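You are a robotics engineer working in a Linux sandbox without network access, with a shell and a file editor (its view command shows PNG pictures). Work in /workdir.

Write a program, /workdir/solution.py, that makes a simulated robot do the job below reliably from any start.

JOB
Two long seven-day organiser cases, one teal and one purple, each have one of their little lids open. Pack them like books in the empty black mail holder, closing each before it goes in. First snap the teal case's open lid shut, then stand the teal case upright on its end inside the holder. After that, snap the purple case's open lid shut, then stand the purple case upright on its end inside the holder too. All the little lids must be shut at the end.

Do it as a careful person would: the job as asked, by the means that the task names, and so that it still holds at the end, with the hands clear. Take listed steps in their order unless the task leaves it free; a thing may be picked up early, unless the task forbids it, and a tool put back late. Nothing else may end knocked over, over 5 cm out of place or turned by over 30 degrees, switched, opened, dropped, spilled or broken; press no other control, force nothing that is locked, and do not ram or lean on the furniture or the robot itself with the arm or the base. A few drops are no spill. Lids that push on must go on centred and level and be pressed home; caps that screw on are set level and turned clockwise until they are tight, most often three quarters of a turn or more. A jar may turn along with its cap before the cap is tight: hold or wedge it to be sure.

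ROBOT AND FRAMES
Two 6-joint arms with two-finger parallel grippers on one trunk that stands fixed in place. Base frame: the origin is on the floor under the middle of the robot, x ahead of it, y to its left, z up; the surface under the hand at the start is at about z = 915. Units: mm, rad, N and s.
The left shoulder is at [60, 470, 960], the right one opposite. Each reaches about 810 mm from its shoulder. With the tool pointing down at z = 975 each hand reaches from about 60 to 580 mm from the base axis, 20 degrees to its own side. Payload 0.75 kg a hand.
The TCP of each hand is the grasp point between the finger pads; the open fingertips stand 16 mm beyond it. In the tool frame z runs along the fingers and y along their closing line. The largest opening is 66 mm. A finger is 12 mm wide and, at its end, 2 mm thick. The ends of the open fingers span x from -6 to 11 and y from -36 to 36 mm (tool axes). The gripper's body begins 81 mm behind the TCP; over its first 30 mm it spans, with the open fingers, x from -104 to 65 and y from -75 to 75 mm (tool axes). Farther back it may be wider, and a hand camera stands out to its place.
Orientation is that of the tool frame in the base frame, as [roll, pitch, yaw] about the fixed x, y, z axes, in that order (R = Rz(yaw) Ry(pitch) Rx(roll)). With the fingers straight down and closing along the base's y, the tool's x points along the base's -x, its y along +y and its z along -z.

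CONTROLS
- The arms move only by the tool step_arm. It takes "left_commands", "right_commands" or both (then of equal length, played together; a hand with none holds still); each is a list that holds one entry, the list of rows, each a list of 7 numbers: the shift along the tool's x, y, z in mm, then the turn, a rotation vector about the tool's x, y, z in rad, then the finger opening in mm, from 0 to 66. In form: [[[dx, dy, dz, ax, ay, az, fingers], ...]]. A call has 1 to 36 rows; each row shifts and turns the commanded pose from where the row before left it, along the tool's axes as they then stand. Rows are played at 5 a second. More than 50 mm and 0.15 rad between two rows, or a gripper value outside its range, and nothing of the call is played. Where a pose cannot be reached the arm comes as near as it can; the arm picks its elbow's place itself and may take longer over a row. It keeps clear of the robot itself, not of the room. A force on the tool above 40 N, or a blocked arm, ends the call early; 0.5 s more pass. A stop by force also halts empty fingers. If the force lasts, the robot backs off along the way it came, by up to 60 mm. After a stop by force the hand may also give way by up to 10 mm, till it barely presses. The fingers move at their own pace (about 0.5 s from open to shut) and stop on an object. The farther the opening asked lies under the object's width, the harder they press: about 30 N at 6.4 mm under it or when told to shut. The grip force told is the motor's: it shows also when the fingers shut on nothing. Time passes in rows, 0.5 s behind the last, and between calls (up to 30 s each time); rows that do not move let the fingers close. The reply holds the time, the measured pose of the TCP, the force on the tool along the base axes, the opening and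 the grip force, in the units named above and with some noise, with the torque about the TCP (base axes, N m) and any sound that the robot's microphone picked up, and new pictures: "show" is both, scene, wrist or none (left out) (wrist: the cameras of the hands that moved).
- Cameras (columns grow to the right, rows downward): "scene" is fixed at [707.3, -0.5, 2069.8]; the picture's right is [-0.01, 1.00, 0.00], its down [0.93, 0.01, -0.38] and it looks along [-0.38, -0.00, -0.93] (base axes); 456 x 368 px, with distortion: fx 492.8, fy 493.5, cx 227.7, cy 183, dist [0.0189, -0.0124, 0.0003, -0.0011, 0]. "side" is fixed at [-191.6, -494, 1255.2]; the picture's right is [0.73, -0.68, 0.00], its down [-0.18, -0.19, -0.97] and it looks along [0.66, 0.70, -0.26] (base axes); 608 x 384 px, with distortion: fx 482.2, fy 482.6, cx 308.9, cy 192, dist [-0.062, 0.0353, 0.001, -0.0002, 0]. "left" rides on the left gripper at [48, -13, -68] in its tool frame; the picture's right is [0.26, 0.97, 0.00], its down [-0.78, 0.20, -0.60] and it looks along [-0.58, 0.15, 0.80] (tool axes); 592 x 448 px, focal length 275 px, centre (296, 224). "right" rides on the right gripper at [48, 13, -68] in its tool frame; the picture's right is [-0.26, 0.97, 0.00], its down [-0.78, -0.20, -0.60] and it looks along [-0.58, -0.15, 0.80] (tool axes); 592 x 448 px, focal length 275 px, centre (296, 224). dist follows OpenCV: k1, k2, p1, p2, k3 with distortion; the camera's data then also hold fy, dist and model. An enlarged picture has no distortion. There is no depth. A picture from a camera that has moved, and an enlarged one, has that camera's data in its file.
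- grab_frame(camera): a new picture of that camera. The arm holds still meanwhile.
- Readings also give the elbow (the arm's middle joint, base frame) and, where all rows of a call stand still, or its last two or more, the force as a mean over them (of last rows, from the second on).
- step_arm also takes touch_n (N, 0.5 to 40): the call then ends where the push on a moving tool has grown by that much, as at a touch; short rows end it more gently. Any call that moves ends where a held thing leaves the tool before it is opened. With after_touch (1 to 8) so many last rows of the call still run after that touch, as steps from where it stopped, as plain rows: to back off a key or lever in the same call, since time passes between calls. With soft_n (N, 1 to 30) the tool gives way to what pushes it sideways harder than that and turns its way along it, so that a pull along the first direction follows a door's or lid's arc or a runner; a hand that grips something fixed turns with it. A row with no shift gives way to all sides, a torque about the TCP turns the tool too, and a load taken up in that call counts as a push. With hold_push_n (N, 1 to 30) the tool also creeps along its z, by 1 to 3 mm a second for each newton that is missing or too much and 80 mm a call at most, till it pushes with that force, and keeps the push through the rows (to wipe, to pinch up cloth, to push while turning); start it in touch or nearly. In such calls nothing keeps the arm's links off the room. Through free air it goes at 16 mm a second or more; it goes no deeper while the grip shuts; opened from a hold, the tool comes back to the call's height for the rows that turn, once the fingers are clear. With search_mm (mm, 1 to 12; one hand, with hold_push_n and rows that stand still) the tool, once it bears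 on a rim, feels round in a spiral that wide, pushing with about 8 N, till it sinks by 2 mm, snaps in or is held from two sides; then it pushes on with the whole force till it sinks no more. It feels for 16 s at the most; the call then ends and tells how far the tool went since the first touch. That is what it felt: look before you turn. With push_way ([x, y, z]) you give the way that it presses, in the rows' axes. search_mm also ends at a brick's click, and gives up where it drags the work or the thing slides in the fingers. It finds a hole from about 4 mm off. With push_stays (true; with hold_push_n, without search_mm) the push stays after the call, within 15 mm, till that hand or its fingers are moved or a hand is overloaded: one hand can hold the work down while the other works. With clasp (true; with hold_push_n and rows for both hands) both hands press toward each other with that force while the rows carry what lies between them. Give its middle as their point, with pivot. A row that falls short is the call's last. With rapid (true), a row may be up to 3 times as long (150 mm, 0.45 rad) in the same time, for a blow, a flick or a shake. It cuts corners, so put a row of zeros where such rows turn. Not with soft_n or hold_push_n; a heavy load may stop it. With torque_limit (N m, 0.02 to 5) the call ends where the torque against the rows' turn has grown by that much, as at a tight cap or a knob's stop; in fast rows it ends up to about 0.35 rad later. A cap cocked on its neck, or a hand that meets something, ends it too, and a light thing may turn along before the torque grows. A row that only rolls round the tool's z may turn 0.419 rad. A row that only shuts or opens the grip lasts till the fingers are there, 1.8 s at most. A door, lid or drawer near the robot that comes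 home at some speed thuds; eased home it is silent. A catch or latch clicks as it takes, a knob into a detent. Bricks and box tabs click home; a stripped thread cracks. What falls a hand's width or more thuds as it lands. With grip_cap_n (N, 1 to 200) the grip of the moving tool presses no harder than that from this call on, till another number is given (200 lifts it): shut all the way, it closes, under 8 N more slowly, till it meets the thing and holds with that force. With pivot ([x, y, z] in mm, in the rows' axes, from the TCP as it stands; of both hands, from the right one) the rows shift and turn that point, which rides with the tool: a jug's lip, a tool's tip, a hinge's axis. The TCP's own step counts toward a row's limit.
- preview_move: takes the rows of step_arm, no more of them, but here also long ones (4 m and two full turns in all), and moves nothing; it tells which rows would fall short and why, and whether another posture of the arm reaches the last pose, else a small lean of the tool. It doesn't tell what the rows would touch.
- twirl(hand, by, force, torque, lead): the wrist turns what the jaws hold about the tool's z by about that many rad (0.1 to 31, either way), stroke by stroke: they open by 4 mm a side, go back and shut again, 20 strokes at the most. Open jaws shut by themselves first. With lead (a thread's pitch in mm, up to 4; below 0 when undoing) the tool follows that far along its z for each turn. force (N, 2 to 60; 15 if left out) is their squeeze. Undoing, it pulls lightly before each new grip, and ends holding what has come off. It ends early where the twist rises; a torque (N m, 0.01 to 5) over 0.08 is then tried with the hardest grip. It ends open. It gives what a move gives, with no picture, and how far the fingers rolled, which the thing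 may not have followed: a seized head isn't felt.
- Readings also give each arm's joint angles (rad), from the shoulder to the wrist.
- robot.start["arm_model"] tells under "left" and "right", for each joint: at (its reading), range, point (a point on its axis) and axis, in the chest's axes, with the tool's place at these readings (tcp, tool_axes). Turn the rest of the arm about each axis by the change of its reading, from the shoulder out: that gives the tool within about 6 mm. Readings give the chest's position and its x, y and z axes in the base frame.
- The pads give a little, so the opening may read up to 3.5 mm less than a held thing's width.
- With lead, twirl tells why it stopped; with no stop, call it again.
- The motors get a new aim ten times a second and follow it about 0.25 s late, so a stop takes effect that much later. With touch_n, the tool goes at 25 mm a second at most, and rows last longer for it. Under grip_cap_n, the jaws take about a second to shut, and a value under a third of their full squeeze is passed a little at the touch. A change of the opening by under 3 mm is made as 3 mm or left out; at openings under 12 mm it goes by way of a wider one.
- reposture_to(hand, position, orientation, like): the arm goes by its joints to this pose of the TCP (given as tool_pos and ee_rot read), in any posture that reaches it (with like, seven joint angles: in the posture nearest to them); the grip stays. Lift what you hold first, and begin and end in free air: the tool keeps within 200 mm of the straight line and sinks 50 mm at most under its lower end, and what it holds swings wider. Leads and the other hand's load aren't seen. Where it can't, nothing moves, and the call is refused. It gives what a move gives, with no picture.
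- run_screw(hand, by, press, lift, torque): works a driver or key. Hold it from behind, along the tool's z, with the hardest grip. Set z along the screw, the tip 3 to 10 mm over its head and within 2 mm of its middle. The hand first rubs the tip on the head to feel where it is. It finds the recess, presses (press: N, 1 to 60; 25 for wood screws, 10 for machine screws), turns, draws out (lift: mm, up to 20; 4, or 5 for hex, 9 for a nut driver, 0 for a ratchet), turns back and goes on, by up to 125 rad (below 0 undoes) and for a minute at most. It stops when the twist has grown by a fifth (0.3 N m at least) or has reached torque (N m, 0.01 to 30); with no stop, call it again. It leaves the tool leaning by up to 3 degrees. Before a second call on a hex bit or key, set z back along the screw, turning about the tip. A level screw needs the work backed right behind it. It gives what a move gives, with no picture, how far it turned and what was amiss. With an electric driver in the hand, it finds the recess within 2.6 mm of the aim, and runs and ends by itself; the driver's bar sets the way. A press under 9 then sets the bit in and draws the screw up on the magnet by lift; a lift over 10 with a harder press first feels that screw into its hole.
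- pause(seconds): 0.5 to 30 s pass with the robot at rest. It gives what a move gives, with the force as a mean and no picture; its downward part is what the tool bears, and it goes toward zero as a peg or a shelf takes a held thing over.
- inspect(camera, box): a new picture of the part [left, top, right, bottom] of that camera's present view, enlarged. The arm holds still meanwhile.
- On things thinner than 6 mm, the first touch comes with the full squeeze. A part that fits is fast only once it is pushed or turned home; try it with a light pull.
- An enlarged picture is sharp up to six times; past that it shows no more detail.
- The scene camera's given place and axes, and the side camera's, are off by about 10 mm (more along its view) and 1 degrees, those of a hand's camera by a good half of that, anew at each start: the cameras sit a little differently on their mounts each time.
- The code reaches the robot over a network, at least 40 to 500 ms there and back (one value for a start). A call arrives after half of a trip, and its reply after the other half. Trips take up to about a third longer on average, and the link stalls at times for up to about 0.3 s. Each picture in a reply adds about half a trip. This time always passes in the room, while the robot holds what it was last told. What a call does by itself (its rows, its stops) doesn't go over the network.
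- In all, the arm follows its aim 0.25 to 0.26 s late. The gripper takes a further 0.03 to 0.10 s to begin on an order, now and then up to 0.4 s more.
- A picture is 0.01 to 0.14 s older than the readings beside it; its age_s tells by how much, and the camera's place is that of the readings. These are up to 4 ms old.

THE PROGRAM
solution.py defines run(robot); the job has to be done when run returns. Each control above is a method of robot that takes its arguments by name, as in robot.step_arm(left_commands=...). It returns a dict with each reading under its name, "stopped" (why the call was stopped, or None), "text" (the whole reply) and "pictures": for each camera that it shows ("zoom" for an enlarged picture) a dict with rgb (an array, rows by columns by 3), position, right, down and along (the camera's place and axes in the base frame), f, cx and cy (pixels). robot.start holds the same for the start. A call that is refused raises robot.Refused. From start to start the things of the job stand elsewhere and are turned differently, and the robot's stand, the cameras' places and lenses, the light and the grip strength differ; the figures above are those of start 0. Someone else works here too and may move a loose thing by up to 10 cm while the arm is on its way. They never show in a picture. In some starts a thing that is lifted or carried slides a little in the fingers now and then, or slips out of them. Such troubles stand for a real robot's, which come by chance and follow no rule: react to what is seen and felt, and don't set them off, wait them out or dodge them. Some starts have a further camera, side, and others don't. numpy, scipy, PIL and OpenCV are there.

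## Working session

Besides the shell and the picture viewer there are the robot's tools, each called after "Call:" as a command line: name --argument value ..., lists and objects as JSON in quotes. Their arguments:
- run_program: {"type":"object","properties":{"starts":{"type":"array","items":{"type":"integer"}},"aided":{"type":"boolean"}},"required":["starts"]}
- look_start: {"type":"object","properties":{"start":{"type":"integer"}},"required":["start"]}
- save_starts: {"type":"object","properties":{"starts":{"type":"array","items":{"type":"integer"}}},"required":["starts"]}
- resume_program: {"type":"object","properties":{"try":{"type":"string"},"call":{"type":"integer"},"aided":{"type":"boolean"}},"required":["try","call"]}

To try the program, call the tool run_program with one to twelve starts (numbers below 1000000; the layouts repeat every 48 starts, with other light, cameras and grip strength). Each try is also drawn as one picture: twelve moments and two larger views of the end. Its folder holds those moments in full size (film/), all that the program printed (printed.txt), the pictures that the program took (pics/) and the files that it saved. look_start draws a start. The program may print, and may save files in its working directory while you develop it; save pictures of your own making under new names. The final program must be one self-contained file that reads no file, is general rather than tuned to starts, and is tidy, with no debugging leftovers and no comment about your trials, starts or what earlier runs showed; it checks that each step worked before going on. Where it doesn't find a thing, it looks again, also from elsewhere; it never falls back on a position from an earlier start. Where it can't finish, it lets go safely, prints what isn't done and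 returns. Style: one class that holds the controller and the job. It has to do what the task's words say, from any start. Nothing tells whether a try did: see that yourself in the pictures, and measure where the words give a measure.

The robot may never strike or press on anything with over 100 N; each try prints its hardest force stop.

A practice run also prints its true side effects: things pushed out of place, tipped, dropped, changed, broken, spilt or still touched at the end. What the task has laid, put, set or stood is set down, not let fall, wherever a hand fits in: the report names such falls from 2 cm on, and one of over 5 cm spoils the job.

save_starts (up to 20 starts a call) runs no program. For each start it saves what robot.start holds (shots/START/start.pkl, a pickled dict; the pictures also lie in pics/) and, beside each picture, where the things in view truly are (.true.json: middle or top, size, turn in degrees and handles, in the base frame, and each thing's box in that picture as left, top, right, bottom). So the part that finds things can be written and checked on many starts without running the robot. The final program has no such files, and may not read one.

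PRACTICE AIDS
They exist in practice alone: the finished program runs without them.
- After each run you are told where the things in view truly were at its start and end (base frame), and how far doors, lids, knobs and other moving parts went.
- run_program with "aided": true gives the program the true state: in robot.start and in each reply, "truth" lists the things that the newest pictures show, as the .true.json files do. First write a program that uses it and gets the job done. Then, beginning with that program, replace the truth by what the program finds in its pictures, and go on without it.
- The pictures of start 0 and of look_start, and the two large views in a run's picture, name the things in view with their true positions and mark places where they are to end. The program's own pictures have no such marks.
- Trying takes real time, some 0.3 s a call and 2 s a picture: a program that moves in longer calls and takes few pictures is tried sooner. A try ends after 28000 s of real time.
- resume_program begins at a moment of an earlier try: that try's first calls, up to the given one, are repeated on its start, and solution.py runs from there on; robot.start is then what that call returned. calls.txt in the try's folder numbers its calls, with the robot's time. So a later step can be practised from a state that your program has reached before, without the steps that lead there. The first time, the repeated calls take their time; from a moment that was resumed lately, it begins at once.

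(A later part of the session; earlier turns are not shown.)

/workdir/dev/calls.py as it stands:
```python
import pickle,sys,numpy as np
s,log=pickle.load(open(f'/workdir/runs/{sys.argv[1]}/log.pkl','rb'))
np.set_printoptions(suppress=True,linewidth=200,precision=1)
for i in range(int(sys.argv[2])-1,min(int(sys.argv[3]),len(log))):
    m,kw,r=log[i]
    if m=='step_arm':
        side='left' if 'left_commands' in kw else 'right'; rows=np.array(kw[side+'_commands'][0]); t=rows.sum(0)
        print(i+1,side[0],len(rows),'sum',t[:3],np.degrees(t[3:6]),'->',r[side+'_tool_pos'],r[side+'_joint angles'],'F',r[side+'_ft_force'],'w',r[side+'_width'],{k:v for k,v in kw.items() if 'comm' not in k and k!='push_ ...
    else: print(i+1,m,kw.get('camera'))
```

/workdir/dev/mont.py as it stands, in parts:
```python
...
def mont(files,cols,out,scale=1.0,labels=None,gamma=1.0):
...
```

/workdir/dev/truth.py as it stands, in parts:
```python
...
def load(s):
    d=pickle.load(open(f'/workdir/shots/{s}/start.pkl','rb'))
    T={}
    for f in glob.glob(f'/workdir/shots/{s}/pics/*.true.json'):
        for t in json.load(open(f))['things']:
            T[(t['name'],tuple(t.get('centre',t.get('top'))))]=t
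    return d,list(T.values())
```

```bash
cd /workdir; cat /tmp/surv20.txt; grep -c ZIGZAG runs/020_*/trace.txt; grep -v "^      q\|press\|lens" runs/020_start376/trace.txt | cut -c1-210 | sed -n 1,175p
```

```text
016_start325 20 ['teal(348 128 915|0.2 0.0 -0.1)', 'purple(347 129 915|0.1 -0.1 -0.1)'] seen t=20 END
018_start350 20 ['teal(1 -5 -1|0.0 -0.1 -179.2)'] 142/153,146/155 195/244,0/0 230/257,188/223
multiprocessing.pool.RemoteTraceback: 
"""
Traceback (most recent call last):
  File "/workdir/dev/surv.py", line 45, in test
    run,seed,scale=a; R=REF[run]; p=one(run,errors(run,seed,scale)); bad=[]
                        ~~~^^^^^
KeyError: '019_start353'
"""

The above exception was the direct cause of the following exception:

Traceback (most recent call last):
  File "/workdir/dev/surv.py", line 64, in <module>
    for x in Pool(2).imap(test,jobs,1):
             ~~~~~~~~~~~~^^^^^^^^^^^^^
KeyError: '019_start353'
runs/020_start360/trace.txt:0
runs/020_start371/trace.txt:0
runs/020_start372/trace.txt:0
runs/020_start373/trace.txt:0
runs/020_start374/trace.txt:0
runs/020_start376/trace.txt:1
runs/020_start377/trace.txt:0
runs/020_start379/trace.txt:0
runs/020_start380/trace.txt:0
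runs/020_start381/trace.txt:0
runs/020_start383/trace.txt:0
survey  #0 t=0
  found teal #2 True (323 268 915|0.0 0.0 54.6) {3: 70}  234/291,192/256 
  found purple #2 True (451 219 915|-0.0 -0.2 -143.8) {5: 70}  215/347,216/348 
  found holder #4 None (223 316 916|-0.1 -0.0 44.9) {}  186/207,155/221 
  found holder #14 None (222 317 916|0.0 -0.0 45.1) {}  215/240,183/233 
  found teal #14 True (321 266 915|0.1 0.1 54.6) {3: 70}  254/276,170/208 
  found purple #14 True (450 218 916|0.1 -0.1 -144.0) {5: 70}  249/334,235/330 
shut_lid teal #14 t=35
  stroke 0s left risk 3.0 z[ 0.3  0.  -1. ] x[0. 1. 0.] at [ -2.9 -18.   52.9] 
   look #25 h:126/150,115/166,70/110 t:150/176,179/218,256/319 p:265/331,193/247,186/200 skew(-2 -0 -3|1.2 -0.7 -0.4)
   look #30 h:26/44 t:135/175 p:22/28 skew(-3 -0 -2|1.3 -0.5 -0.7)
   look #34 h:0/10 t:103/346 p:51/57 skew(-2 1 -3|1.8 0.1 -0.5)
     ! 37 ['heard'] None
   look #44 h:122/152,111/167,75/104 t:167/183,157/202,297/341 p:266/330,195/248,181/200 skew(-1 0 -2|1.4 -1.0 -0.5)
take teal #44 t=108
  slots 14s [ 0.4  0.6 15.6  1.1  0. ]
  plan_standing 8s left risk 7.9 pick 0.2 face 0 from (36,-108,9) grasp [99.9 -4.  27.1] z[-0.7  0.  -0.7] x[ 0.7  0.  -0.7] goal (220,-50,75)
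   look #51 h:216/240,191/233,14/19 t:269/289,162/202,124/156 p:267/330,191/248,99/114 skew(3 5 -6|-1.9 -0.4 -0.1)
   look #54 h:21/25 t:110/142 p:67/86 skew(2 5 -6|-1.9 -0.4 -0.1)
   look #61 h:220/240,175/230,14/23 t:240/255,159/204,99/119 p:259/329,192/247,36/39 skew(2 5 -7|-1.8 -0.2 -0.1) slip(-1 1 -0|0.3 0.1 0.6) w50.3
lay_down  #61 t=161
     ! 62 [] stopped in row 5 (left hand): the held thing left the tool; the commanded pose is now the measured one
PRINT setback: the teal case has slipped out of the fingers
back_off  #62 t=170
survey  #64 t=174
  found teal #71 True (369 270 915|0.1 0.0 50.6) {}  262/277,113/143 
  found purple #71 True (451 216 916|0.0 0.1 -142.9) {5: 70}  250/334,243/342 
take teal #71 t=187
  plan_standing 4s left risk 8.8 pick 0.5 face 0 from (74,-137,6) grasp [99.4 -4.  26. ] z[-0.5  0.  -0.9] x[ 0.9  0.  -0.5] goal (220,-50,75)
   look #82 h:212/240,196/255,0/0 t:261/290,124/159,174/208 p:254/334,187/245,121/152 skew(2 5 -5|-1.8 -0.4 -0.1)
   look #85 h:0/0 t:176/208 p:108/136 skew(2 5 -5|-1.9 -0.4 -0.1)
   look #95 h:208/240,176/236,11/11 t:250/259,165/201,115/171 p:250/332,188/245,57/65 skew(2 5 -6|-1.6 -0.4 -0.1) slip(-1 1 -0|-0.1 0.1 0.4) w49.5
lay_down  #95 t=244
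   look #109 h:214/240,208/255,0/0 t:279/291,245/296,134/172 p:248/333,191/244,9/13 skew(-0 5 -4|-2.1 -0.8 -0.5) slip(-1 1 0|-0.7 0.5 0.6) w49.5
   look #114 h:217/240,214/255,0/0 t:279/292,239/281,129/170 p:251/333,187/244,13/24 skew(0 5 -4|-1.9 -0.8 -0.5) slip(-1 1 0|-0.9 0.7 0.6) w49.5
let_go  #114 t=272
   move #120 miss (-1 -3 -3|-0.1 0.8 -0.0)
   look #123 h:215/240,211/255,0/0 t:311/322,247/302,155/207 p:250/333,191/244,61/88 skew(-0 5 -4|-1.4 -0.8 -0.9)
take teal #123 t=293
  plan_standing 2s left risk 6.9 pick 4.5 face 0 from (219,-51,75) grasp [102.8  -4.   28.8] z[-1.   0.   0.3] x[-0.3  0.  -1. ] slot [54.  12.5] facing 90 tilt -15
   look #133 h:215/240,194/255,15/15 t:326/336,240/302,31/38 p:254/333,191/244,0/0 skew(2 5 -6|-2.1 0.5 0.1)
   look #136 h:14/14 t:25/38 p:0/0 skew(2 6 -6|-2.2 0.5 0.1)
   look #143 h:214/240,208/255,15/15 t:279/290,225/284,65/101 p:244/333,193/244,0/0 skew(1 6 -5|-2.1 0.4 0.1) slip(-0 0 1|0.6 0.0 1.1) w51.5
stand  #143 t=332
   look #173 h:176/197,159/224,0/0 t:184/243,256/286,84/96 p:242/334,249/351,9/20 skew(0 3 -5|0.4 -1.4 -0.8) slip(-0 -0 1|0.9 0.9 1.4) w51.5
   look #177 h:165/196,147/213,0/0 t:192/244,264/292,89/97 p:245/333,252/351,18/22 skew(0 3 -5|0.8 -1.4 -0.5) slip(-0 0 1|0.8 0.9 1.1) w51.5
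   look #182 h:175/193,131/211,10/16 t:146/193,216/232,79/97 p:255/333,245/342,7/11 skew(0 2 -5|1.1 -1.8 -0.8) slip(-0 0 1|0.7 0.9 0.8) w51.5
   look #187 h:159/191,122/206,33/44 t:82/125,161/168,50/86 p:252/332,191/244,0/0 skew(0 3 -5|1.4 -2.2 -1.0) slip(-0 0 1|0.7 0.8 0.7) w51.5
let_go  #187 t=402
   look #196 h:162/200,131/215,38/51 t:127/170,191/193,34/47 p:253/332,186/243,131/147 skew(-1 2 -5|1.1 -1.4 -0.5)
survey  #196 t=425
  found teal #204 True (248 363 1038|100.0 -40.7 101.1) {} PACKED 147/190,186/199 
  found purple #204 True (451 216 915|-0.0 0.1 -143.0) {5: 70}  239/334,231/326 
shut_lid purple #204 t=444
  stroke 0s left risk 1.6 z[-0.3  0.2 -0.9] x[-1.  -0.1  0.2] at [ 69.9 -19.9  53. ] 
   look #211 h:109/164,132/191,0/0 t:37/48,50/54,0/0 p:82/133,188/244,55/63 skew(3 4 -3|-0.2 -1.6 -0.6)
   look #216 h:0/0 t:0/0 p:75/95 skew(2 3 -2|-0.4 -1.2 -0.9)
   look #221 h:0/0 t:0/0 p:54/77 skew(2 3 -2|-1.0 -1.2 -1.2)
     ! 224 ['heard'] None
   look #231 h:105/163,129/194,0/0 t:40/51,45/50,0/0 p:103/150,180/231,56/64 skew(3 3 -3|-0.6 -1.3 -0.6)
take purple #231 t=501
  plan_standing 3s left risk 7.4 pick 0.7 face 0 from (95,-231,171) grasp [99. -4. 24.] z[ 0.  0. -1.] x[1. 0. 0.] goal (-40,-245,30)
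   look #237 h:129/170,119/176,0/0 t:32/37,92/92,0/0 p:101/131,162/215,251/271 skew(-0 -3 -4|0.8 1.3 -0.5)
   look #239 h:0/0 t:0/0 p:248/269 skew(-0 -3 -4|0.9 1.3 -0.5)
   look #246 h:127/168,117/191,0/0 t:35/45,90/90,0/0 p:93/126,130/185,206/244 skew(-1 -3 -5|1.0 1.4 -0.4) slip(-1 1 6|1.2 10.5 -1.2) w50.3
lay_down  #246 t=538
   look #251 h:125/164,110/178,14/14 t:68/86,0/0,0/0 p:161/178,126/194,190/242 skew(-1 -3 -6|1.4 1.0 -0.4) slip(-1 1 6|0.4 12.2 -1.2) w50.3
   look #256 h:110/154,69/123,12/12 t:121/159,110/122,0/0 p:208/223,113/116,203/240 skew(0 -3 -6|1.6 1.1 -0.6) slip(-1 1 6|-0.5 13.3 -1.1) w50.3
   look #263 h:82/141,75/106,0/0 t:136/177,125/143,0/0 p:237/256,140/148,205/241 skew(-2 -3 -7|1.1 0.3 -0.7) slip(-1 1 6|-0.8 14.3 -1.0) w50.3
   look #270 h:123/145,111/176,0/0 t:56/75,17/17,0/0 p:246/276,162/187,153/240 skew(-4 -1 -5|0.0 -0.5 -1.1) slip(-1 1 6|-1.2 15.5 -1.1) w49.9
   look #275 h:141/160,107/185,0/0 t:52/70,32/36,0/0 p:273/296,87/135,179/236 skew(-5 -0 -7|-0.2 -0.9 -1.1) slip(-1 1 6|-1.5 17.1 -1.1) w49.9
lay_down  #275 t=580
   look #280 h:136/174,124/191,0/0 t:8/8,27/28,0/0 p:250/294,128/154,172/237 skew(-5 1 -6|-0.3 -0.9 -1.2) slip(-2 1 6|-1.8 18.5 -1.1) w49.9
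   look #285 h:153/183,143/197,0/0 t:41/46,95/109,0/0 p:161/287,149/177,162/228 skew(-3 3 -6|-0.1 -1.1 -1.0) slip(-2 1 6|-2.1 19.5 -1.0) w49.9
   look #290 h:140/184,138/195,0/0 t:85/103,140/160,0/0 p:238/285,161/221,180/225 skew(-2 4 -6|-0.7 -1.1 -0.7) slip(-2 1 6|-2.6 20.9 -1.0) w49.9
   look #295 h:134/193,140/204,0/0 t:114/149,176/186,0/0 p:177/205,173/199,179/217 skew(-1 5 -5|-0.9 -1.1 -0.8) slip(-2 1 6|-2.9 22.1 -0.9) w49.9
   look #299 h:129/193,137/203,0/0 t:112/148,180/189,0/0 p:174/206,189/210,175/207 skew(-1 4 -5|-0.7 -1.1 -0.9) slip(-2 1 6|-3.2 23.0 -1.0) w49.9
   look #306 h:152/192,150/202,0/0 t:114/150,186/194,0/0 p:239/256,189/217,157/189 skew(-1 5 -6|-1.1 -1.0 -1.0) slip(-1 1 6|-4.6 27.0 0.6) w49.5
   look #311 h:169/193,147/203,0/0 t:118/157,187/195,0/0 p:189/215,184/218,153/178 skew(-1 5 -5|-1.0 -0.9 -0.9) slip(-1 1 6|-4.8 29.0 0.5) w49.5
   look #315 h:168/193,146/203,0/0 t:114/158,183/195,0/0 p:202/222,186/217,138/160 skew(-1 5 -5|-1.0 -0.8 -0.9) slip(-1 1 6|-5.1 30.6 0.5) w49.5
   look #319 h:176/193,150/207,0/0 t:126/167,184/197,0/0 p:211/223,182/212,131/154 skew(-1 5 -5|-1.0 -0.8 -1.0) slip(-1 1 6|-5.2 32.3 0.5) w49.5
let_go  #319 t=639
   move #325 miss (-3 0 -5|0.5 1.0 -0.1)
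   look #328 h:164/195,160/226,0/0 t:143/187,185/197,0/0 p:238/251,206/243,167/207 skew(-1 5 -5|-1.0 -1.2 -0.7)
take purple #328 t=659
  plan_standing 3s right risk 4.6 pick 0.4 face 0 from (-39,-245,30) grasp [-65.1  -4.   24.9] z[ 0.3  0.  -1. ] x[-1.   0.  -0.3] slot [-46.4   3.7] facing 50 tilt 15
   look #344 h:172/204,96/126,0/0 t:150/190,59/70,0/20 p:21/26,176/210,215/239 skew(2 -7 -5|0.7 0.8 2.6)
   look #349 h:18/29 t:9/10 p:200/238 skew(2 -6 -5|0.7 0.9 2.5)
   look #362 h:148/206,97/122,3/15 t:150/190,67/71,0/0 p:27/33,108/123,226/272 skew(2 -6 -5|0.5 1.1 2.6) slip(-1 -1 -2|0.4 -0.1 0.3) w49.5
stand  #362 t=730
     ! 363 [] stopped in row 5 (right hand): the held thing left the tool; the commanded pose is now the measured one
PRINT setback: the purple case has slipped out of the fingers
back_off  #363 t=736
   move #364 miss (-1 -1 8|0.6 -0.4 0.1)
survey  #365 t=739
  found teal #370 True (248 363 1038|99.9 -40.8 101.0) {} PACKED 148/189,192/199 
  found purple #370 True (367 142 915|-0.0 0.0 61.2) {}  289/304,207/244 
take purple #370 t=748
  plan_standing 4s right risk 6.2 pick 0.2 face 0 from (-18,-225,16) grasp [-99.4  -4.   26. ] z[ 0.5  0.  -0.9] x[-0.9  0.  -0.5] goal (-40,-290,15)
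   look #376 h:176/206,90/97,0/0 t:154/190,148/158,0/14 p:179/185,184/218,170/208 skew(-0 -5 -5|0.3 0.5 2.0)
   look #379 h:0/0 t:0/10 p:166/207 skew(-1 -5 -5|0.3 0.4 2.0)
   look #387 h:160/207,79/104,0/0 t:146/189,125/129,0/0 p:135/149,130/147,141/165 skew(-2 -5 -6|0.2 0.3 2.2) slip(-1 -1 -0|-0.1 -0.2 -0.1) w49.5
lay_down  #387 t=787
   look #392 h:163/204,87/96,0/0 t:148/190,132/140,0/0 p:120/133,133/150,139/157 skew(-0 -5 -5|0.3 0.9 2.1) slip(-1 -1 1|1.9 1.7 -0.9) w49.1
   look #398 h:174/204,88/91,0/0 t:146/191,160/166,0/0 p:118/131,127/146,133/148 skew(-0 -5 -5|0.2 1.0 1.9) slip(-1 -1 1|2.0 2.2 -0.9) w49.1
   look #404 h:180/203,131/140,0/0 t:144/191,190/198,0/0 p:125/136,141/174,119/140 skew(0 -4 -4|-0.3 0.9 1.7) slip(-1 -1 1|4.0 5.0 -1.8) w48.8
   look #411 h:170/204,128/145,0/0 t:145/191,192/198,0/0 p:137/149,143/163,113/133 skew(-1 -3 -4|-0.3 1.0 1.7) slip(-1 -1 1|4.3 6.1 -1.8) w48.8
let_go  #411 t=819
   move #417 miss (1 -1 -7|-1.0 0.7 -0.1)
   look #420 h:165/203,129/132,0/0 t:143/191,174/194,0/0 p:172/179,161/182,150/194 skew(0 -4 -4|-0.1 0.9 1.8)
take purple #420 t=839
  plan_standing 2s right risk 4.7 pick 0.5 face 0 from (-38,-288,15) grasp [-99.  -4.  24.] z[ 0.  0. -1.] x[-1.  0.  0.] slot [-46.4   3.7] facing 50 tilt 15
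   look #431 h:180/204,89/111,0/0 t:144/191,17/20,0/0 p:30/32,196/221,250/275 skew(1 -7 -5|0.7 0.7 3.1)
   look #434 h:0/0 t:0/0 p:245/276 skew(1 -7 -6|0.7 0.6 3.1)
   look #442 h:141/203,93/117,0/0 t:147/191,37/40,0/0 p:40/42,107/110,194/229 skew(2 -6 -6|1.2 0.7 3.0) slip(-0 -1 -2|7.3 13.3 2.1) w47.6
lay_down  #442 t=880
   look #447 h:175/202,90/115,0/0 t:148/190,43/44,0/0 p:38/40,103/106,188/228 skew(1 -6 -7|1.4 0.6 3.1) slip(-0 -1 -2|8.2 15.2 1.9) w47.6
   look #452 h:169/205,66/100,0/0 t:143/191,26/27,0/0 p:46/49,118/142,191/225 skew(1 -6 -8|1.2 0.4 2.6) slip(-0 -1 -2|8.6 16.0 1.8) w47.2
   look #461 h:160/205,86/109,0/0 t:147/191,119/125,0/0 p:75/85,104/127,171/202 skew(2 -6 -6|1.1 1.0 2.1) slip(-1 -1 -2|10.4 19.0 0.8) w46.4
   look #465 h:170/205,87/110,0/0 t:146/191,115/123,0/0 p:83/89,95/122,150/182 skew(1 -6 -7|1.2 0.9 1.9) slip(-1 -1 -3|11.4 21.2 -0.6) w46.4
   look #469 h:172/204,88/102,0/0 t:147/191,186/196,0/0 p:118/125,122/148,147/182 skew(2 -5 -5|0.6 1.1 1.8) slip(-1 -1 -3|11.5 21.3 -0.7) w46.4
let_go  #469 t=913
   move #475 miss (-2 1 -7|-1.1 0.5 0.1)
   look #478 h:168/203,83/105,0/0 t:145/191,171/192,0/0 p:142/148,154/178,199/219 skew(2 -5 -5|0.4 1.2 2.2)
take purple #478 t=933
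  plan_standing 2s right risk 4.7 pick 0.4 face 0 from (-39,-286,15) grasp [-99.  -4.  24.] z[ 0.  0. -1.] x[-1.  0.  0.] slot [-46.4   3.7] facing 50 tilt 15
   look #486 h:175/204,92/117,0/0 t:141/191,18/23,0/0 p:31/32,196/222,249/275 skew(2 -7 -5|0.7 0.7 3.1)
   look #489 h:0/0 t:0/0 p:242/270 skew(2 -7 -5|0.7 0.7 3.0)
   look #502 h:141/203,93/118,0/0 t:148/191,30/34,0/0 p:43/45,118/146,212/242 skew(1 -6 -6|1.0 0.8 3.0) slip(1 -1 11|6.5 6.4 -0.2) w50.3
stand  #502 t=975
     ! 505 [] stopped in row 3 (right hand): the force on the tool passed its limit at 40 N (the readings are from after the stop); the commanded pose is now the measured one
   ZIGZAG
     ! 506 [] stopped in row 3 (right hand): the force on the tool passed its limit at 40 N (the readings are from after the stop); the commanded pose is now the measured one
PRINT setback: the right arm has met something
back_off  #506 t=984
stand  #507 t=986
   look #512 h:177/207,95/123,10/10 t:150/189,53/58,0/0 p:157/168,155/174,208/242 skew(1 -5 -6|1.4 0.8 2.9) slip(1 -1 11|6.7 8.5 -0.5) w50.3
   look #519 h:172/208,101/136,20/32 t:147/183,116/118,9/9 p:189/226,174/184,214/242 skew(0 -1 -5|1.3 0.5 2.1) slip(1 -0 11|7.0 9.6 -0.5) w50.3
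   look #536 h:89/103,147/195,52/78 t:144/167,190/197,43/70 p:97/150,132/187,192/242 skew(7 -1 -1|1.2 0.7 1.7) slip(1 -0 11|7.7 9.3 -0.7) w49.9
   look #543 h:38/45,122/169,38/48 t:104/130,75/85,0/0 p:136/166,161/263,169/237 skew(5 2 -1|0.4 0.6 1.9) slip(1 -1 12|10.3 8.9 -1.1) w49.9
   look #556 h:175/206,90/125,0/0 t:151/189,108/112,34/57 p:180/208,131/142,214/239 skew(-0 -5 -5|0.2 0.8 1.3) slip(1 -1 12|10.4 10.7 -0.7) w49.9
   look #561 h:169/205,102/149,22/34 t:144/191,94/95,87/91 p:159/175,79/107,190/242 skew(5 -5 -4|0.2 0.9 1.9) slip(1 -1 12|10.7 11.7 -1.0) w49.5
     ! 570 ['heard'] stopped in row 3 (right hand): the held thing left the tool; the commanded pose is now the measured one
PRINT setback: the purple case has slipped out of the fingers
back_off  #570 t=1073
   move #571 miss (-0 -6 8|0.7 -0.0 0.0)
survey  #572 t=1076
  found teal #578 False (248 362 1038|99.9 -40.8 101.0) {}   
  found purple #578 True (232 307 1042|-86.7 81.9 86.5) {}  26/108,104/131 
seek teal #578 t=1086
   look #586 h:99/154,179/269,26/27 p:3/40,52/66,0/0 skew(1 3 -3|-1.3 -0.7 -0.8)
  found teal #589 True (256 349 1037|-135.3 -55.8 -84.3) {}  27/30,1/17,0/0 
take teal #594 t=1165
  plan_standing 2s left risk 5.9 pick 1.7 face 0 from (52,0,11) grasp [100.9  -4.   22.9] z[-0.9  0.   0.4] x[0.4 0.  0.9] slot [-66.   12.5] facing 90 tilt -0
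  plan_standing 5s left risk 42.9 pick 34.7 face 1 from (52,0,11) grasp [104.1  -0.9  17. ] z[-0.7  0.7 -0. ] x[-0.7 -0.7  0. ] goal (220,-65,75)
  plan_standing 7s left risk 10.4 pick 4.5 face 2 from (52,0,11) grasp [99.9  0.   1.4] z[-0.7  0.   0.7] x[0.7 0.  0.7] goal (-40,-110,-180)
  plan_standing 7s left risk 43.2 pick 38.7 face 3 from (52,0,11) grasp [100.9   5.2  15. ] z[-0.9  0.4 -0. ] x[ 0.4  0.9 -0. ] slot [-81.5  -4. ] facing -180 tilt -0
   look #604 h:161/208,175/263,129/158 p:18/109,111/132,1/79 t:29/75,1/46,0/39 skew(3 3 -7|-1.7 -0.4 0.1)
PRINT setback: the teal case is not seen where it should be
back_off  #604 t=1202
survey  #606 t=1216
  found teal #615 True (268 352 1044|-120.4 -47.0 -95.4) {}  52/91,39/76 
  found purple #615 True (233 307 1043|-86.6 82.2 85.5) {}  22/95,106/132 
take teal #615 t=1232
  plan_standing 5s left risk 12.5 pick 8.1 face 0 from (63,-6,12) grasp [100.9  -4.   22.9] z[-0.9  0.   0.4] x[0.4 0.  0.9] slot [-66.   12.5] facing 90 tilt 0
  plan_standing 5s left risk 33.2 pick 27.1 face 1 from (63,-6,12) grasp [102.8  -1.   17. ] z[-1.   0.3 -0. ] x[-0.3 -1.   0. ] slot [-81.5 -11. ] facing -180 tilt 15
  plan_standing 6s left risk 30.9 pick 25.3 face 2 from (63,-6,12) grasp [104.1   0.    5.6] z[-0.7  0.   0.7] x[-0.7 -0.  -0.7] goal (-40,-110,-180)
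  plan_standing 5s left risk 24.8 pick 21.6 face 3 from (63,-6,12) grasp [102.8  10.9  15. ] z[-1.   0.3 -0. ] x[-0.3 -1.   0. ] slot [-81.5  -4. ] facing -180 tilt 15
   look #626 h:147/196,170/257,61/92 t:29/60,16/36,4/37 p:14/108,111/134,0/52 skew(3 2 -7|-1.7 -0.9 -0.1)
PRINT setback: the teal case is not seen where it should be
back_off  #626 t=1279
survey  #628 t=1291
  found teal #636 True (268 351 1044|-118.8 -46.8 -95.2) {}  62/90,46/87 
  found purple #636 True (232 307 1043|-86.5 82.5 85.5) {}  21/87,107/130 
take teal #636 t=1304
```

View /workdir/runs/020_start376/film.png

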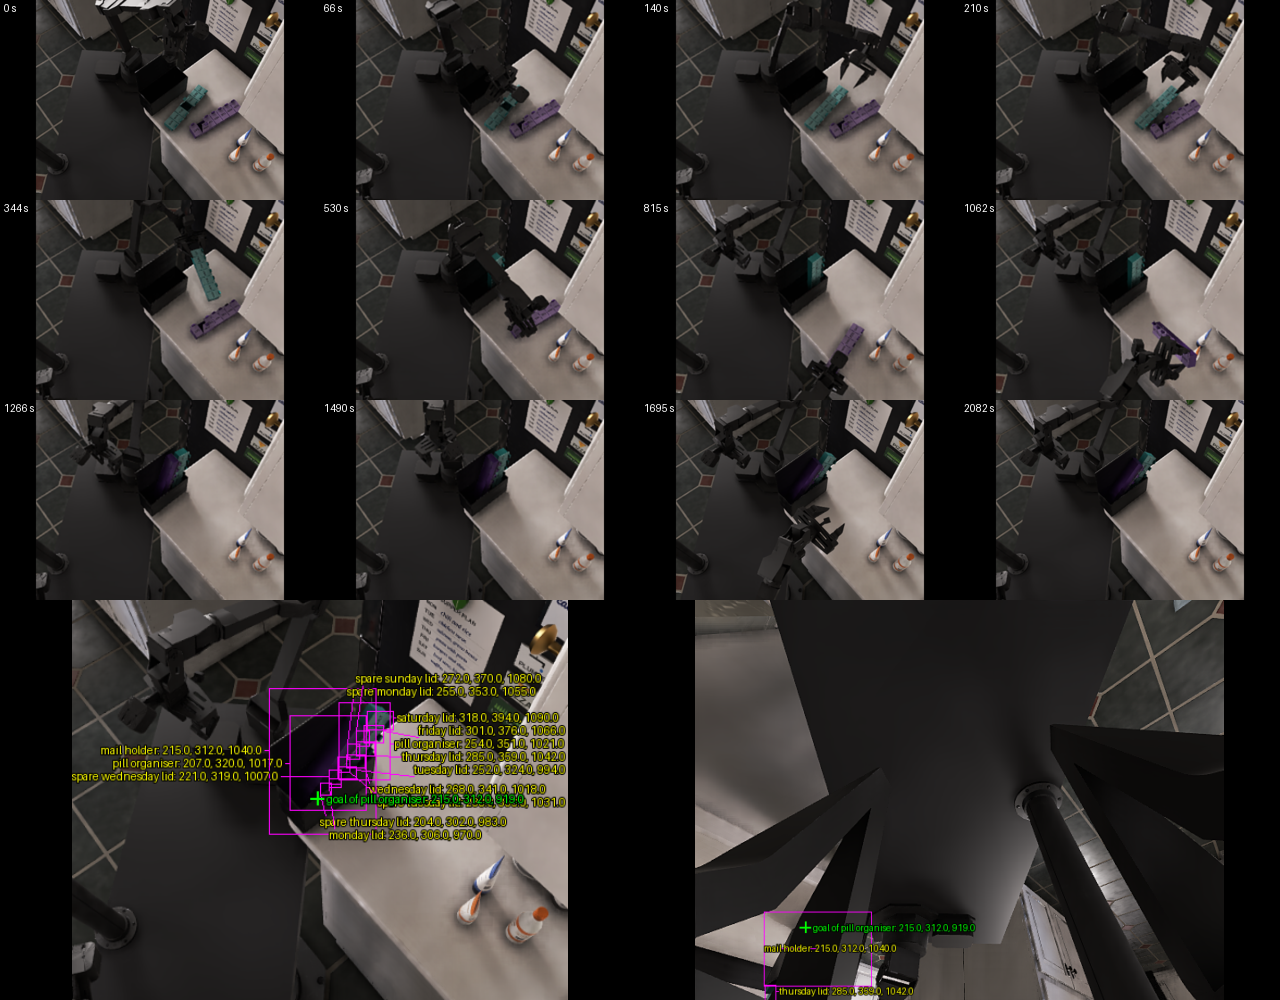

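```bash
cd /workdir; python dev/calls.py 020_start376 502 571 | grep -v "grab_frame\|inspect" | cut -c1-200; cat dev/hv.py; python dev/hv.py /tmp/a.png 020_start376:557,564,566,568,569,577,578
```

```text
503 r 3 sum [-13.4  24.8 -38.4] [-5.4 -7.8  4.7] -> [333.4, 19.0, 1004.5] [1.021, 0.75, 0.0, 0.607, 0.112, 1.689, 0.01] F [1.4, 1.7, -6.8] w 50.3   
505 r 5 sum [-24.3  64.5   2.6] [-11.7  -9.2  21. ] -> [328.7, 24.2, 1012.5] [1.028, 0.73, 0.0, 0.62, 0.126, 1.665, 0.051] F [-2.5, -4.3, 0.0] w 50.3  stopped in row 3 (right hand): the force on the t
506 r 16 sum [-19.4  52.9   7.5] [-10.3  -8.1  19.3] -> [327.7, 26.4, 1012.0] [1.028, 0.714, 0.0, 0.654, 0.136, 1.632, 0.08] F [-1.1, -1.6, -0.4] w 50.3  stopped in row 3 (right hand): the force on th
507 r 4 sum [  3.5 -10.3   4.4] [ 1.5  2.6 -3.5] -> [332.8, 17.8, 1008.3] [1.021, 0.749, 0.0, 0.599, 0.112, 1.702, 0.01] F [-18.4, -28.4, -12.1] w 50.3   
508 r 5 sum [-17.   46.5  -4.2] [-12.4  -8.1   9.1] -> [308.9, 57.3, 1001.5] [1.028, 0.712, 0.0, 0.726, 0.304, 1.489, 0.164] F [18.7, 30.0, 6.6] w 50.3   
513 r 4 sum [-11.2  44.1   2.1] [-13.4  -6.2  11.9] -> [286.5, 92.7, 1019.3] [1.031, 0.653, 0.0, 0.855, 0.52, 1.265, 0.309] F [18.1, 29.7, 4.8] w 50.3   
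515 r 4 sum [-3.8 34.8  6.4] [-12.   -4.2  15. ] -> [272.9, 119.9, 1038.3] [1.042, 0.604, 0.0, 0.976, 0.717, 1.058, 0.459] F [15.6, 25.5, 3.2] w 50.3   
520 r 3 sum [-1.8 17.7  3.5] [-8.7 -2.8 13.5] -> [270.0, 132.9, 1049.9] [1.047, 0.559, 0.0, 1.098, 0.89, 0.88, 0.552] F [16.1, 23.6, 2.4] w 50.3   
522 r 6 sum [41.1 69.1  6.1] [-17.    3.9  12. ] -> [234.7, 164.4, 1115.3] [1.107, 0.525, 0.0, 1.115, 1.246, 0.74, 0.546] F [12.8, 23.1, 0.9] w 50.3   
524 r 4 sum [39.1 49.3  7.3] [-14.6   2.8  15.2] -> [215.7, 178.8, 1174.3] [1.166, 0.487, 0.0, 1.15, 1.637, 0.595, 0.515] F [11.6, 24.1, 1.0] w 50.3   
526 r 4 sum [76.  55.4 -3.1] [-10.2   5.8   9. ] -> [189.7, 168.3, 1257.9] [1.225, 0.401, 0.0, 1.133, 1.857, 0.515, 0.529] F [1.9, -0.1, -8.3] w 50.3   
528 r 2 sum [51.5 27.5 -2.4] [-5.8  4.4  7.2] -> [175.2, 150.9, 1314.0] [1.257, 0.339, 0.0, 1.126, 2.026, 0.475, 0.532] F [1.5, 1.0, -8.0] w 49.9   
530 r 5 sum [-43.7 -95.9  19. ] [ 5.5 -6.6 14.2] -> [111.8, 172.4, 1264.5] [1.393, 0.34, 0.0, 1.223, 2.112, 0.375, 0.609] F [1.5, 5.8, 4.9] w 49.9   
532 r 2 sum [-8.8 -0.6  0.1] [ 0.5 -0.2  0.7] -> [111.6, 173.6, 1260.4] [1.391, 0.344, 0.0, 1.229, 2.117, 0.386, 0.62] F [-1.2, -0.2, 3.1] w 49.9   
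533 r 2 sum [-5.4  0.6  0. ] [ 0.2 -0.4 -0.5] -> [113.9, 174.7, 1255.1] [1.386, 0.349, 0.0, 1.234, 2.119, 0.394, 0.604] F [-1.2, -2.5, 2.9] w 49.9   
537 r 4 sum [25.9 47.4  0.2] [-7.1 -1.8 -1.7] -> [145.8, 175.5, 1282.1] [1.368, 0.353, 0.0, 1.138, 2.018, 0.258, 0.707] F [-0.2, -13.2, -4.6] w 49.9   
539 r 5 sum [-41.7  -1.3  -1.7] [  1.8  -5.1 -19.4] -> [167.2, 175.5, 1265.5] [1.332, 0.36, 0.0, 1.147, 1.833, 0.253, 0.555] F [-0.9, 1.3, 2.5] w 49.9   
544 r 4 sum [-54.  -29.4  -8. ] [  9.5  -2.3 -26.5] -> [196.4, 172.6, 1209.9] [1.25, 0.382, 0.0, 1.189, 1.491, 0.377, 0.407] F [-0.9, 2.4, 4.4] w 49.5   
546 r 4 sum [-44.4 -56.9 -10.4] [ 12.2  -0.8 -24.4] -> [232.3, 156.4, 1148.7] [1.168, 0.398, 0.0, 1.229, 1.157, 0.496, 0.25] F [-0.1, 1.9, 4.2] w 49.5   
548 r 4 sum [-25.6 -85.4  -8.3] [ 14.8   2.  -21.6] -> [281.8, 124.3, 1078.5] [1.08, 0.422, 0.0, 1.264, 0.824, 0.613, 0.087] F [-0.6, 0.3, 3.3] w 49.5   
550 r 4 sum [  5.8 -99.2  -4.1] [ 15.8   6.  -18.7] -> [336.2, 75.4, 1013.9] [0.997, 0.454, 0.0, 1.281, 0.499, 0.735, -0.049] F [0.4, 2.2, 3.5] w 49.9   
552 r 12 sum [-10.8 -25.8 -41.2] [ 14.7   1.9 -47.8] -> [364.1, 43.1, 1016.9] [1.026, 0.41, 0.0, 1.288, 0.042, 0.77, -0.504] F [0.2, -0.6, -9.8] w 49.9   
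557 r 10 sum [ 11.3 -58.8 -38.3] [ 15.4   8.5 -43.5] -> [402.4, 18.8, 1075.8] [1.056, 0.353, 0.0, 1.25, -0.41, 0.803, -0.941] F [1.4, 0.3, -9.6] w 49.5   
562 r 8 sum [ 43.2 -42.1 -27.6] [  7.4  13.6 -33.4] -> [427.4, -0.9, 1135.2] [1.08, 0.326, 0.0, 1.192, -0.745, 0.869, -1.314] F [0.7, -0.8, -10.1] w 49.5   
564 r 5 sum [-43.5 -80.  -15.9] [ 14.4   1.3 -20. ] -> [381.0, 68.5, 1192.0] [1.203, 0.368, 0.0, 1.072, -0.894, 0.745, -1.536] F [-6.3, -19.2, -7.9] w 49.5   
566 r 4 sum [-15.6 -93.2 -21.3] [ 14.6   3.5 -18.3] -> [315.6, 127.3, 1228.6] [1.314, 0.408, 0.0, 1.007, -1.04, 0.588, -1.724] F [-4.8, -22.2, -8.1] w 49.5   
568 r 4 sum [  20.7 -103.6  -21.1] [ 13.5   7.  -18.1] -> [230.7, 173.5, 1278.5] [1.435, 0.464, 0.0, 0.862, -1.121, 0.475, -2.005] F [-2.2, -24.5, -7.5] w 49.5   
570 r 3 sum [ 31.6 -71.6 -12.9] [  8.8   7.2 -13.4] -> [159.6, 196.3, 1311.8] [1.522, 0.51, 0.0, 0.756, -1.178, 0.374, -2.224] F [-0.1, -9.0, -3.9] w 0.0  stopped in row 3 (right hand): the held thing
571 r 4 sum [26.5  5.2  3.4] [-0.1  0.3  0. ] -> [158.9, 190.6, 1345.3] [1.524, 0.557, 0.0, 0.565, -0.911, 0.44, -2.515] F [3.1, -23.8, -8.3] w 65.9   
# hv.py out.png RUN:call[,call] ... : hand-camera overlays after the looks that end at these calls (replay)
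import sys
sys.argv,args=sys.argv[:1],sys.argv[1:]
__name__='x'
exec(open('/workdir/dev/replay.py').read())
ims=[]
for a in args[1:]:
    run,calls=a.split(':'); calls=list(map(int,calls.split(','))); PICS.clear(); LINES.clear()
    replay(run,max(calls)+1,min(calls)-3,quiet=True)
    _print(run,*[l[:170] for l in LINES if any(f'look #{c+d} ' in l for c in calls for d in(-2,-1,0))],sep='\n')
    for c in calls:
        k=min(PICS,key=lambda k:abs(k-c)); ims.append(PICS[k][-1])
mont(ims,3,args[0],0.85)
setback: the teal case has slipped out of the fingers
setback: the purple case has slipped out of the fingers
setback: the right arm has met something
setback: the purple case has slipped out of the fingers
020_start376
   look #556 h:175/206,90/125,0/0 t:151/189,108/112,34/57 p:180/208,131/142,214/239 skew(-1 -5 -5|0.2 0.8 1.3) slip(1 -1 12|10.4 10.6 -0.7) w49.9
```

```bash
cd /workdir; cat > /tmp/pics.py <<'EOF'
import sys,pickle,cv2,numpy as np
sys.path.insert(0,'/workdir/dev'); from mont import mont
s,log=pickle.load(open(f'/workdir/runs/{sys.argv[1]}/log.pkl','rb'))
ims=[]
for c in map(int,sys.argv[2].split(',')):
    m,kw,r=log[c-1]
    for k,p in r.get('pictures',{}).items():
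        im=np.ascontiguousarray((255*(p['rgb']/255)**0.7).astype(np.uint8)[...,::-1]); cv2.putText(im,f'{c} {kw.get("camera")}',(5,20),0,0.6,(0,255,255),2); ims.append(im)
mont(ims,int(sys.argv[3]) if len(sys.argv)>3 else 3,'/tmp/a.png',float(sys.argv[4]) if len(sys.argv)>4 else 0.85)
EOF
python dev/calls.py 020_start376 572 640 | grep "grab\|inspect" | tr '\n' ';'; python /tmp/pics.py 020_start376 577,578,602,603,604,624; grep -v "^      q\|press\|lens\|plan_st" runs/020_start376/trace.txt | cut -c1-170 | sed -n 160,230p
```

```text
577 inspect scene;578 inspect side;584 grab_frame left;585 inspect scene;586 inspect side;587 grab_frame scene;588 grab_frame side;589 grab_frame left;602 grab_frame left;603 inspect scene;604 inspect side;614 inspect scene;615 inspect side;624 grab_frame left;625 inspect scene;626 inspect side;635 inspect scene;636 inspect side;   look #646 h:131/196,160/258,63/98 t:30/62,25/48,2/37 p:14/106,111/133,0/47 skew(3 2 -6|-1.5 -1.0 -0.1)
PRINT setback: the teal case is not seen where it should be
back_off  #646 t=1351
survey  #648 t=1363
  found teal #658 True (269 351 1044|-118.3 -46.7 -95.2) {}  60/90,47/87 
  found purple #658 True (232 307 1043|-86.4 82.4 85.4) {}  24/89,107/130 
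take teal #658 t=1380
   look #669 h:133/196,159/258,57/97 t:32/63,25/48,2/36 p:14/106,109/133,0/46 skew(3 2 -6|-1.5 -1.0 -0.1)
PRINT setback: the teal case is not seen where it should be
back_off  #669 t=1426
survey  #671 t=1439
  found teal #680 True (268 351 1044|-118.0 -46.7 -95.0) {}  61/90,46/87 
  found purple #680 True (232 307 1043|-86.3 82.4 85.4) {}  19/90,107/130 
take teal #680 t=1453
   look #691 h:132/195,197/254,35/80 t:52/82,23/48,0/32 p:15/106,111/133,0/20 skew(7 -2 -8|-0.4 1.3 -0.7)
   look #696 h:45/73 t:0/40 p:0/21 skew(7 -3 -7|-0.7 1.3 -0.8)
PRINT setback: the teal case is not seen where it should be
back_off  #696 t=1519
survey  #698 t=1528
  found teal #708 False (268 350 1044|-117.9 -46.6 -94.8) {}   
  found purple #708 False (232 307 1043|-86.3 82.5 85.4) {}   
seek teal #708 t=1545
   look #715 h:158/239,111/210,34/60 skew(5 5 -5|-1.4 -0.0 2.4)
  found teal #718 False (268 350 1044|-117.9 -46.6 -94.8) {}   
   look #728 h:90/146,151/260,83/156 skew(5 -3 -6|-0.7 1.3 -0.3)
  found teal #731 False (268 350 1044|-117.9 -46.6 -94.8) {}   
PRINT setback: the teal case is not to be seen
survey  #734 t=1655
  found teal #736 False (268 350 1044|-117.9 -46.6 -94.8) {}   
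  found purple #736 True (211 303 1026|-131.4 -62.2 -53.3) {}  46/77,30/68 
seek teal #736 t=1655
   look #743 h:135/203,110/183,30/42 p:33/77,26/67,31/45 skew(6 6 -5|-1.3 0.0 2.4)
  found teal #746 True (269 335 1032|-87.9 119.7 85.7) {}  47/59,23/37,16/44 
take teal #748 t=1718
   look #760 h:175/205,207/261,58/90 p:27/68,29/67,1/14 t:31/44,23/72,2/58 skew(6 4 -8|-1.6 0.3 -0.7)
   look #762 h:43/77 p:1/13 t:1/59 skew(6 4 -8|-1.8 0.2 -0.8)
PRINT setback: the teal case is not seen where it should be
back_off  #762 t=1776
survey  #764 t=1783
  found teal #773 True (268 334 1032|-87.2 120.5 84.6) {}  46/57,29/70 
  found purple #773 True (209 307 1025|-134.4 -59.8 -56.2) {}  38/53,30/67 
take teal #773 t=1800
   look #784 h:170/204,206/262,52/85 t:31/45,25/71,1/56 p:25/68,31/66,1/14 skew(6 4 -8|-1.6 0.3 -0.7)
   look #786 h:39/73 t:1/58 p:0/14 skew(6 4 -8|-1.8 0.3 -0.8)
PRINT setback: the teal case is not seen where it should be
back_off  #786 t=1862
survey  #788 t=1868
  found teal #798 True (267 334 1032|-87.3 120.8 84.3) {}  48/58,28/68 
  found purple #798 True (210 308 1024|-135.8 -60.1 -56.8) {}  27/42,30/64 
take teal #798 t=1888
   look #812 h:180/208,197/263,21/30 t:39/54,21/60,24/87 p:27/65,24/64,0/0 skew(-1 10 -12|-1.2 -1.4 0.5)
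   look #814 h:23/26 t:8/104 p:0/0 skew(-1 10 -12|-1.3 -1.5 0.2)
PRINT setback: the teal case is not seen where it should be
back_off  #814 t=1953
survey  #816 t=1961
  found teal #827 True (267 334 1032|-87.6 120.6 85.1) {}  46/56,31/68 
  found purple #827 True (209 309 1024|-136.9 -60.3 -56.2) {}  17/25,29/60 
take teal #827 t=1983
   look #840 h:171/206,206/263,27/31 t:38/53,20/43,41/117 p:21/55,24/62,0/11 skew(1 11 -13|-0.7 -1.8 -0.1)
   look #843 h:24/28 t:26/100 p:0/12 skew(2 11 -13|-0.7 -2.0 -0.1)
PRINT setback: the teal case is not seen where it should be
back_off  #843 t=2051
survey  #845 t=2059
  found teal #855 True (268 334 1032|-87.9 119.8 85.6) {}  43/53,22/58 
  found purple #855 True (209 310 1024|-137.4 -59.9 -56.1) {}  17/23,27/58 
PRINT not done: the teal case doesn't stand in the holder
PRINT not done: the purple case doesn't stand in the holder
end #855 real 5492s {'grab_frame:scene': (5, 5.6), 'grab_frame:side': (5, 1.9), 'inspect:scene': (89, 2.1), 'inspect:side': (89, 2.1), 'step_arm:': (513, 7.3), 'grab_fram
```

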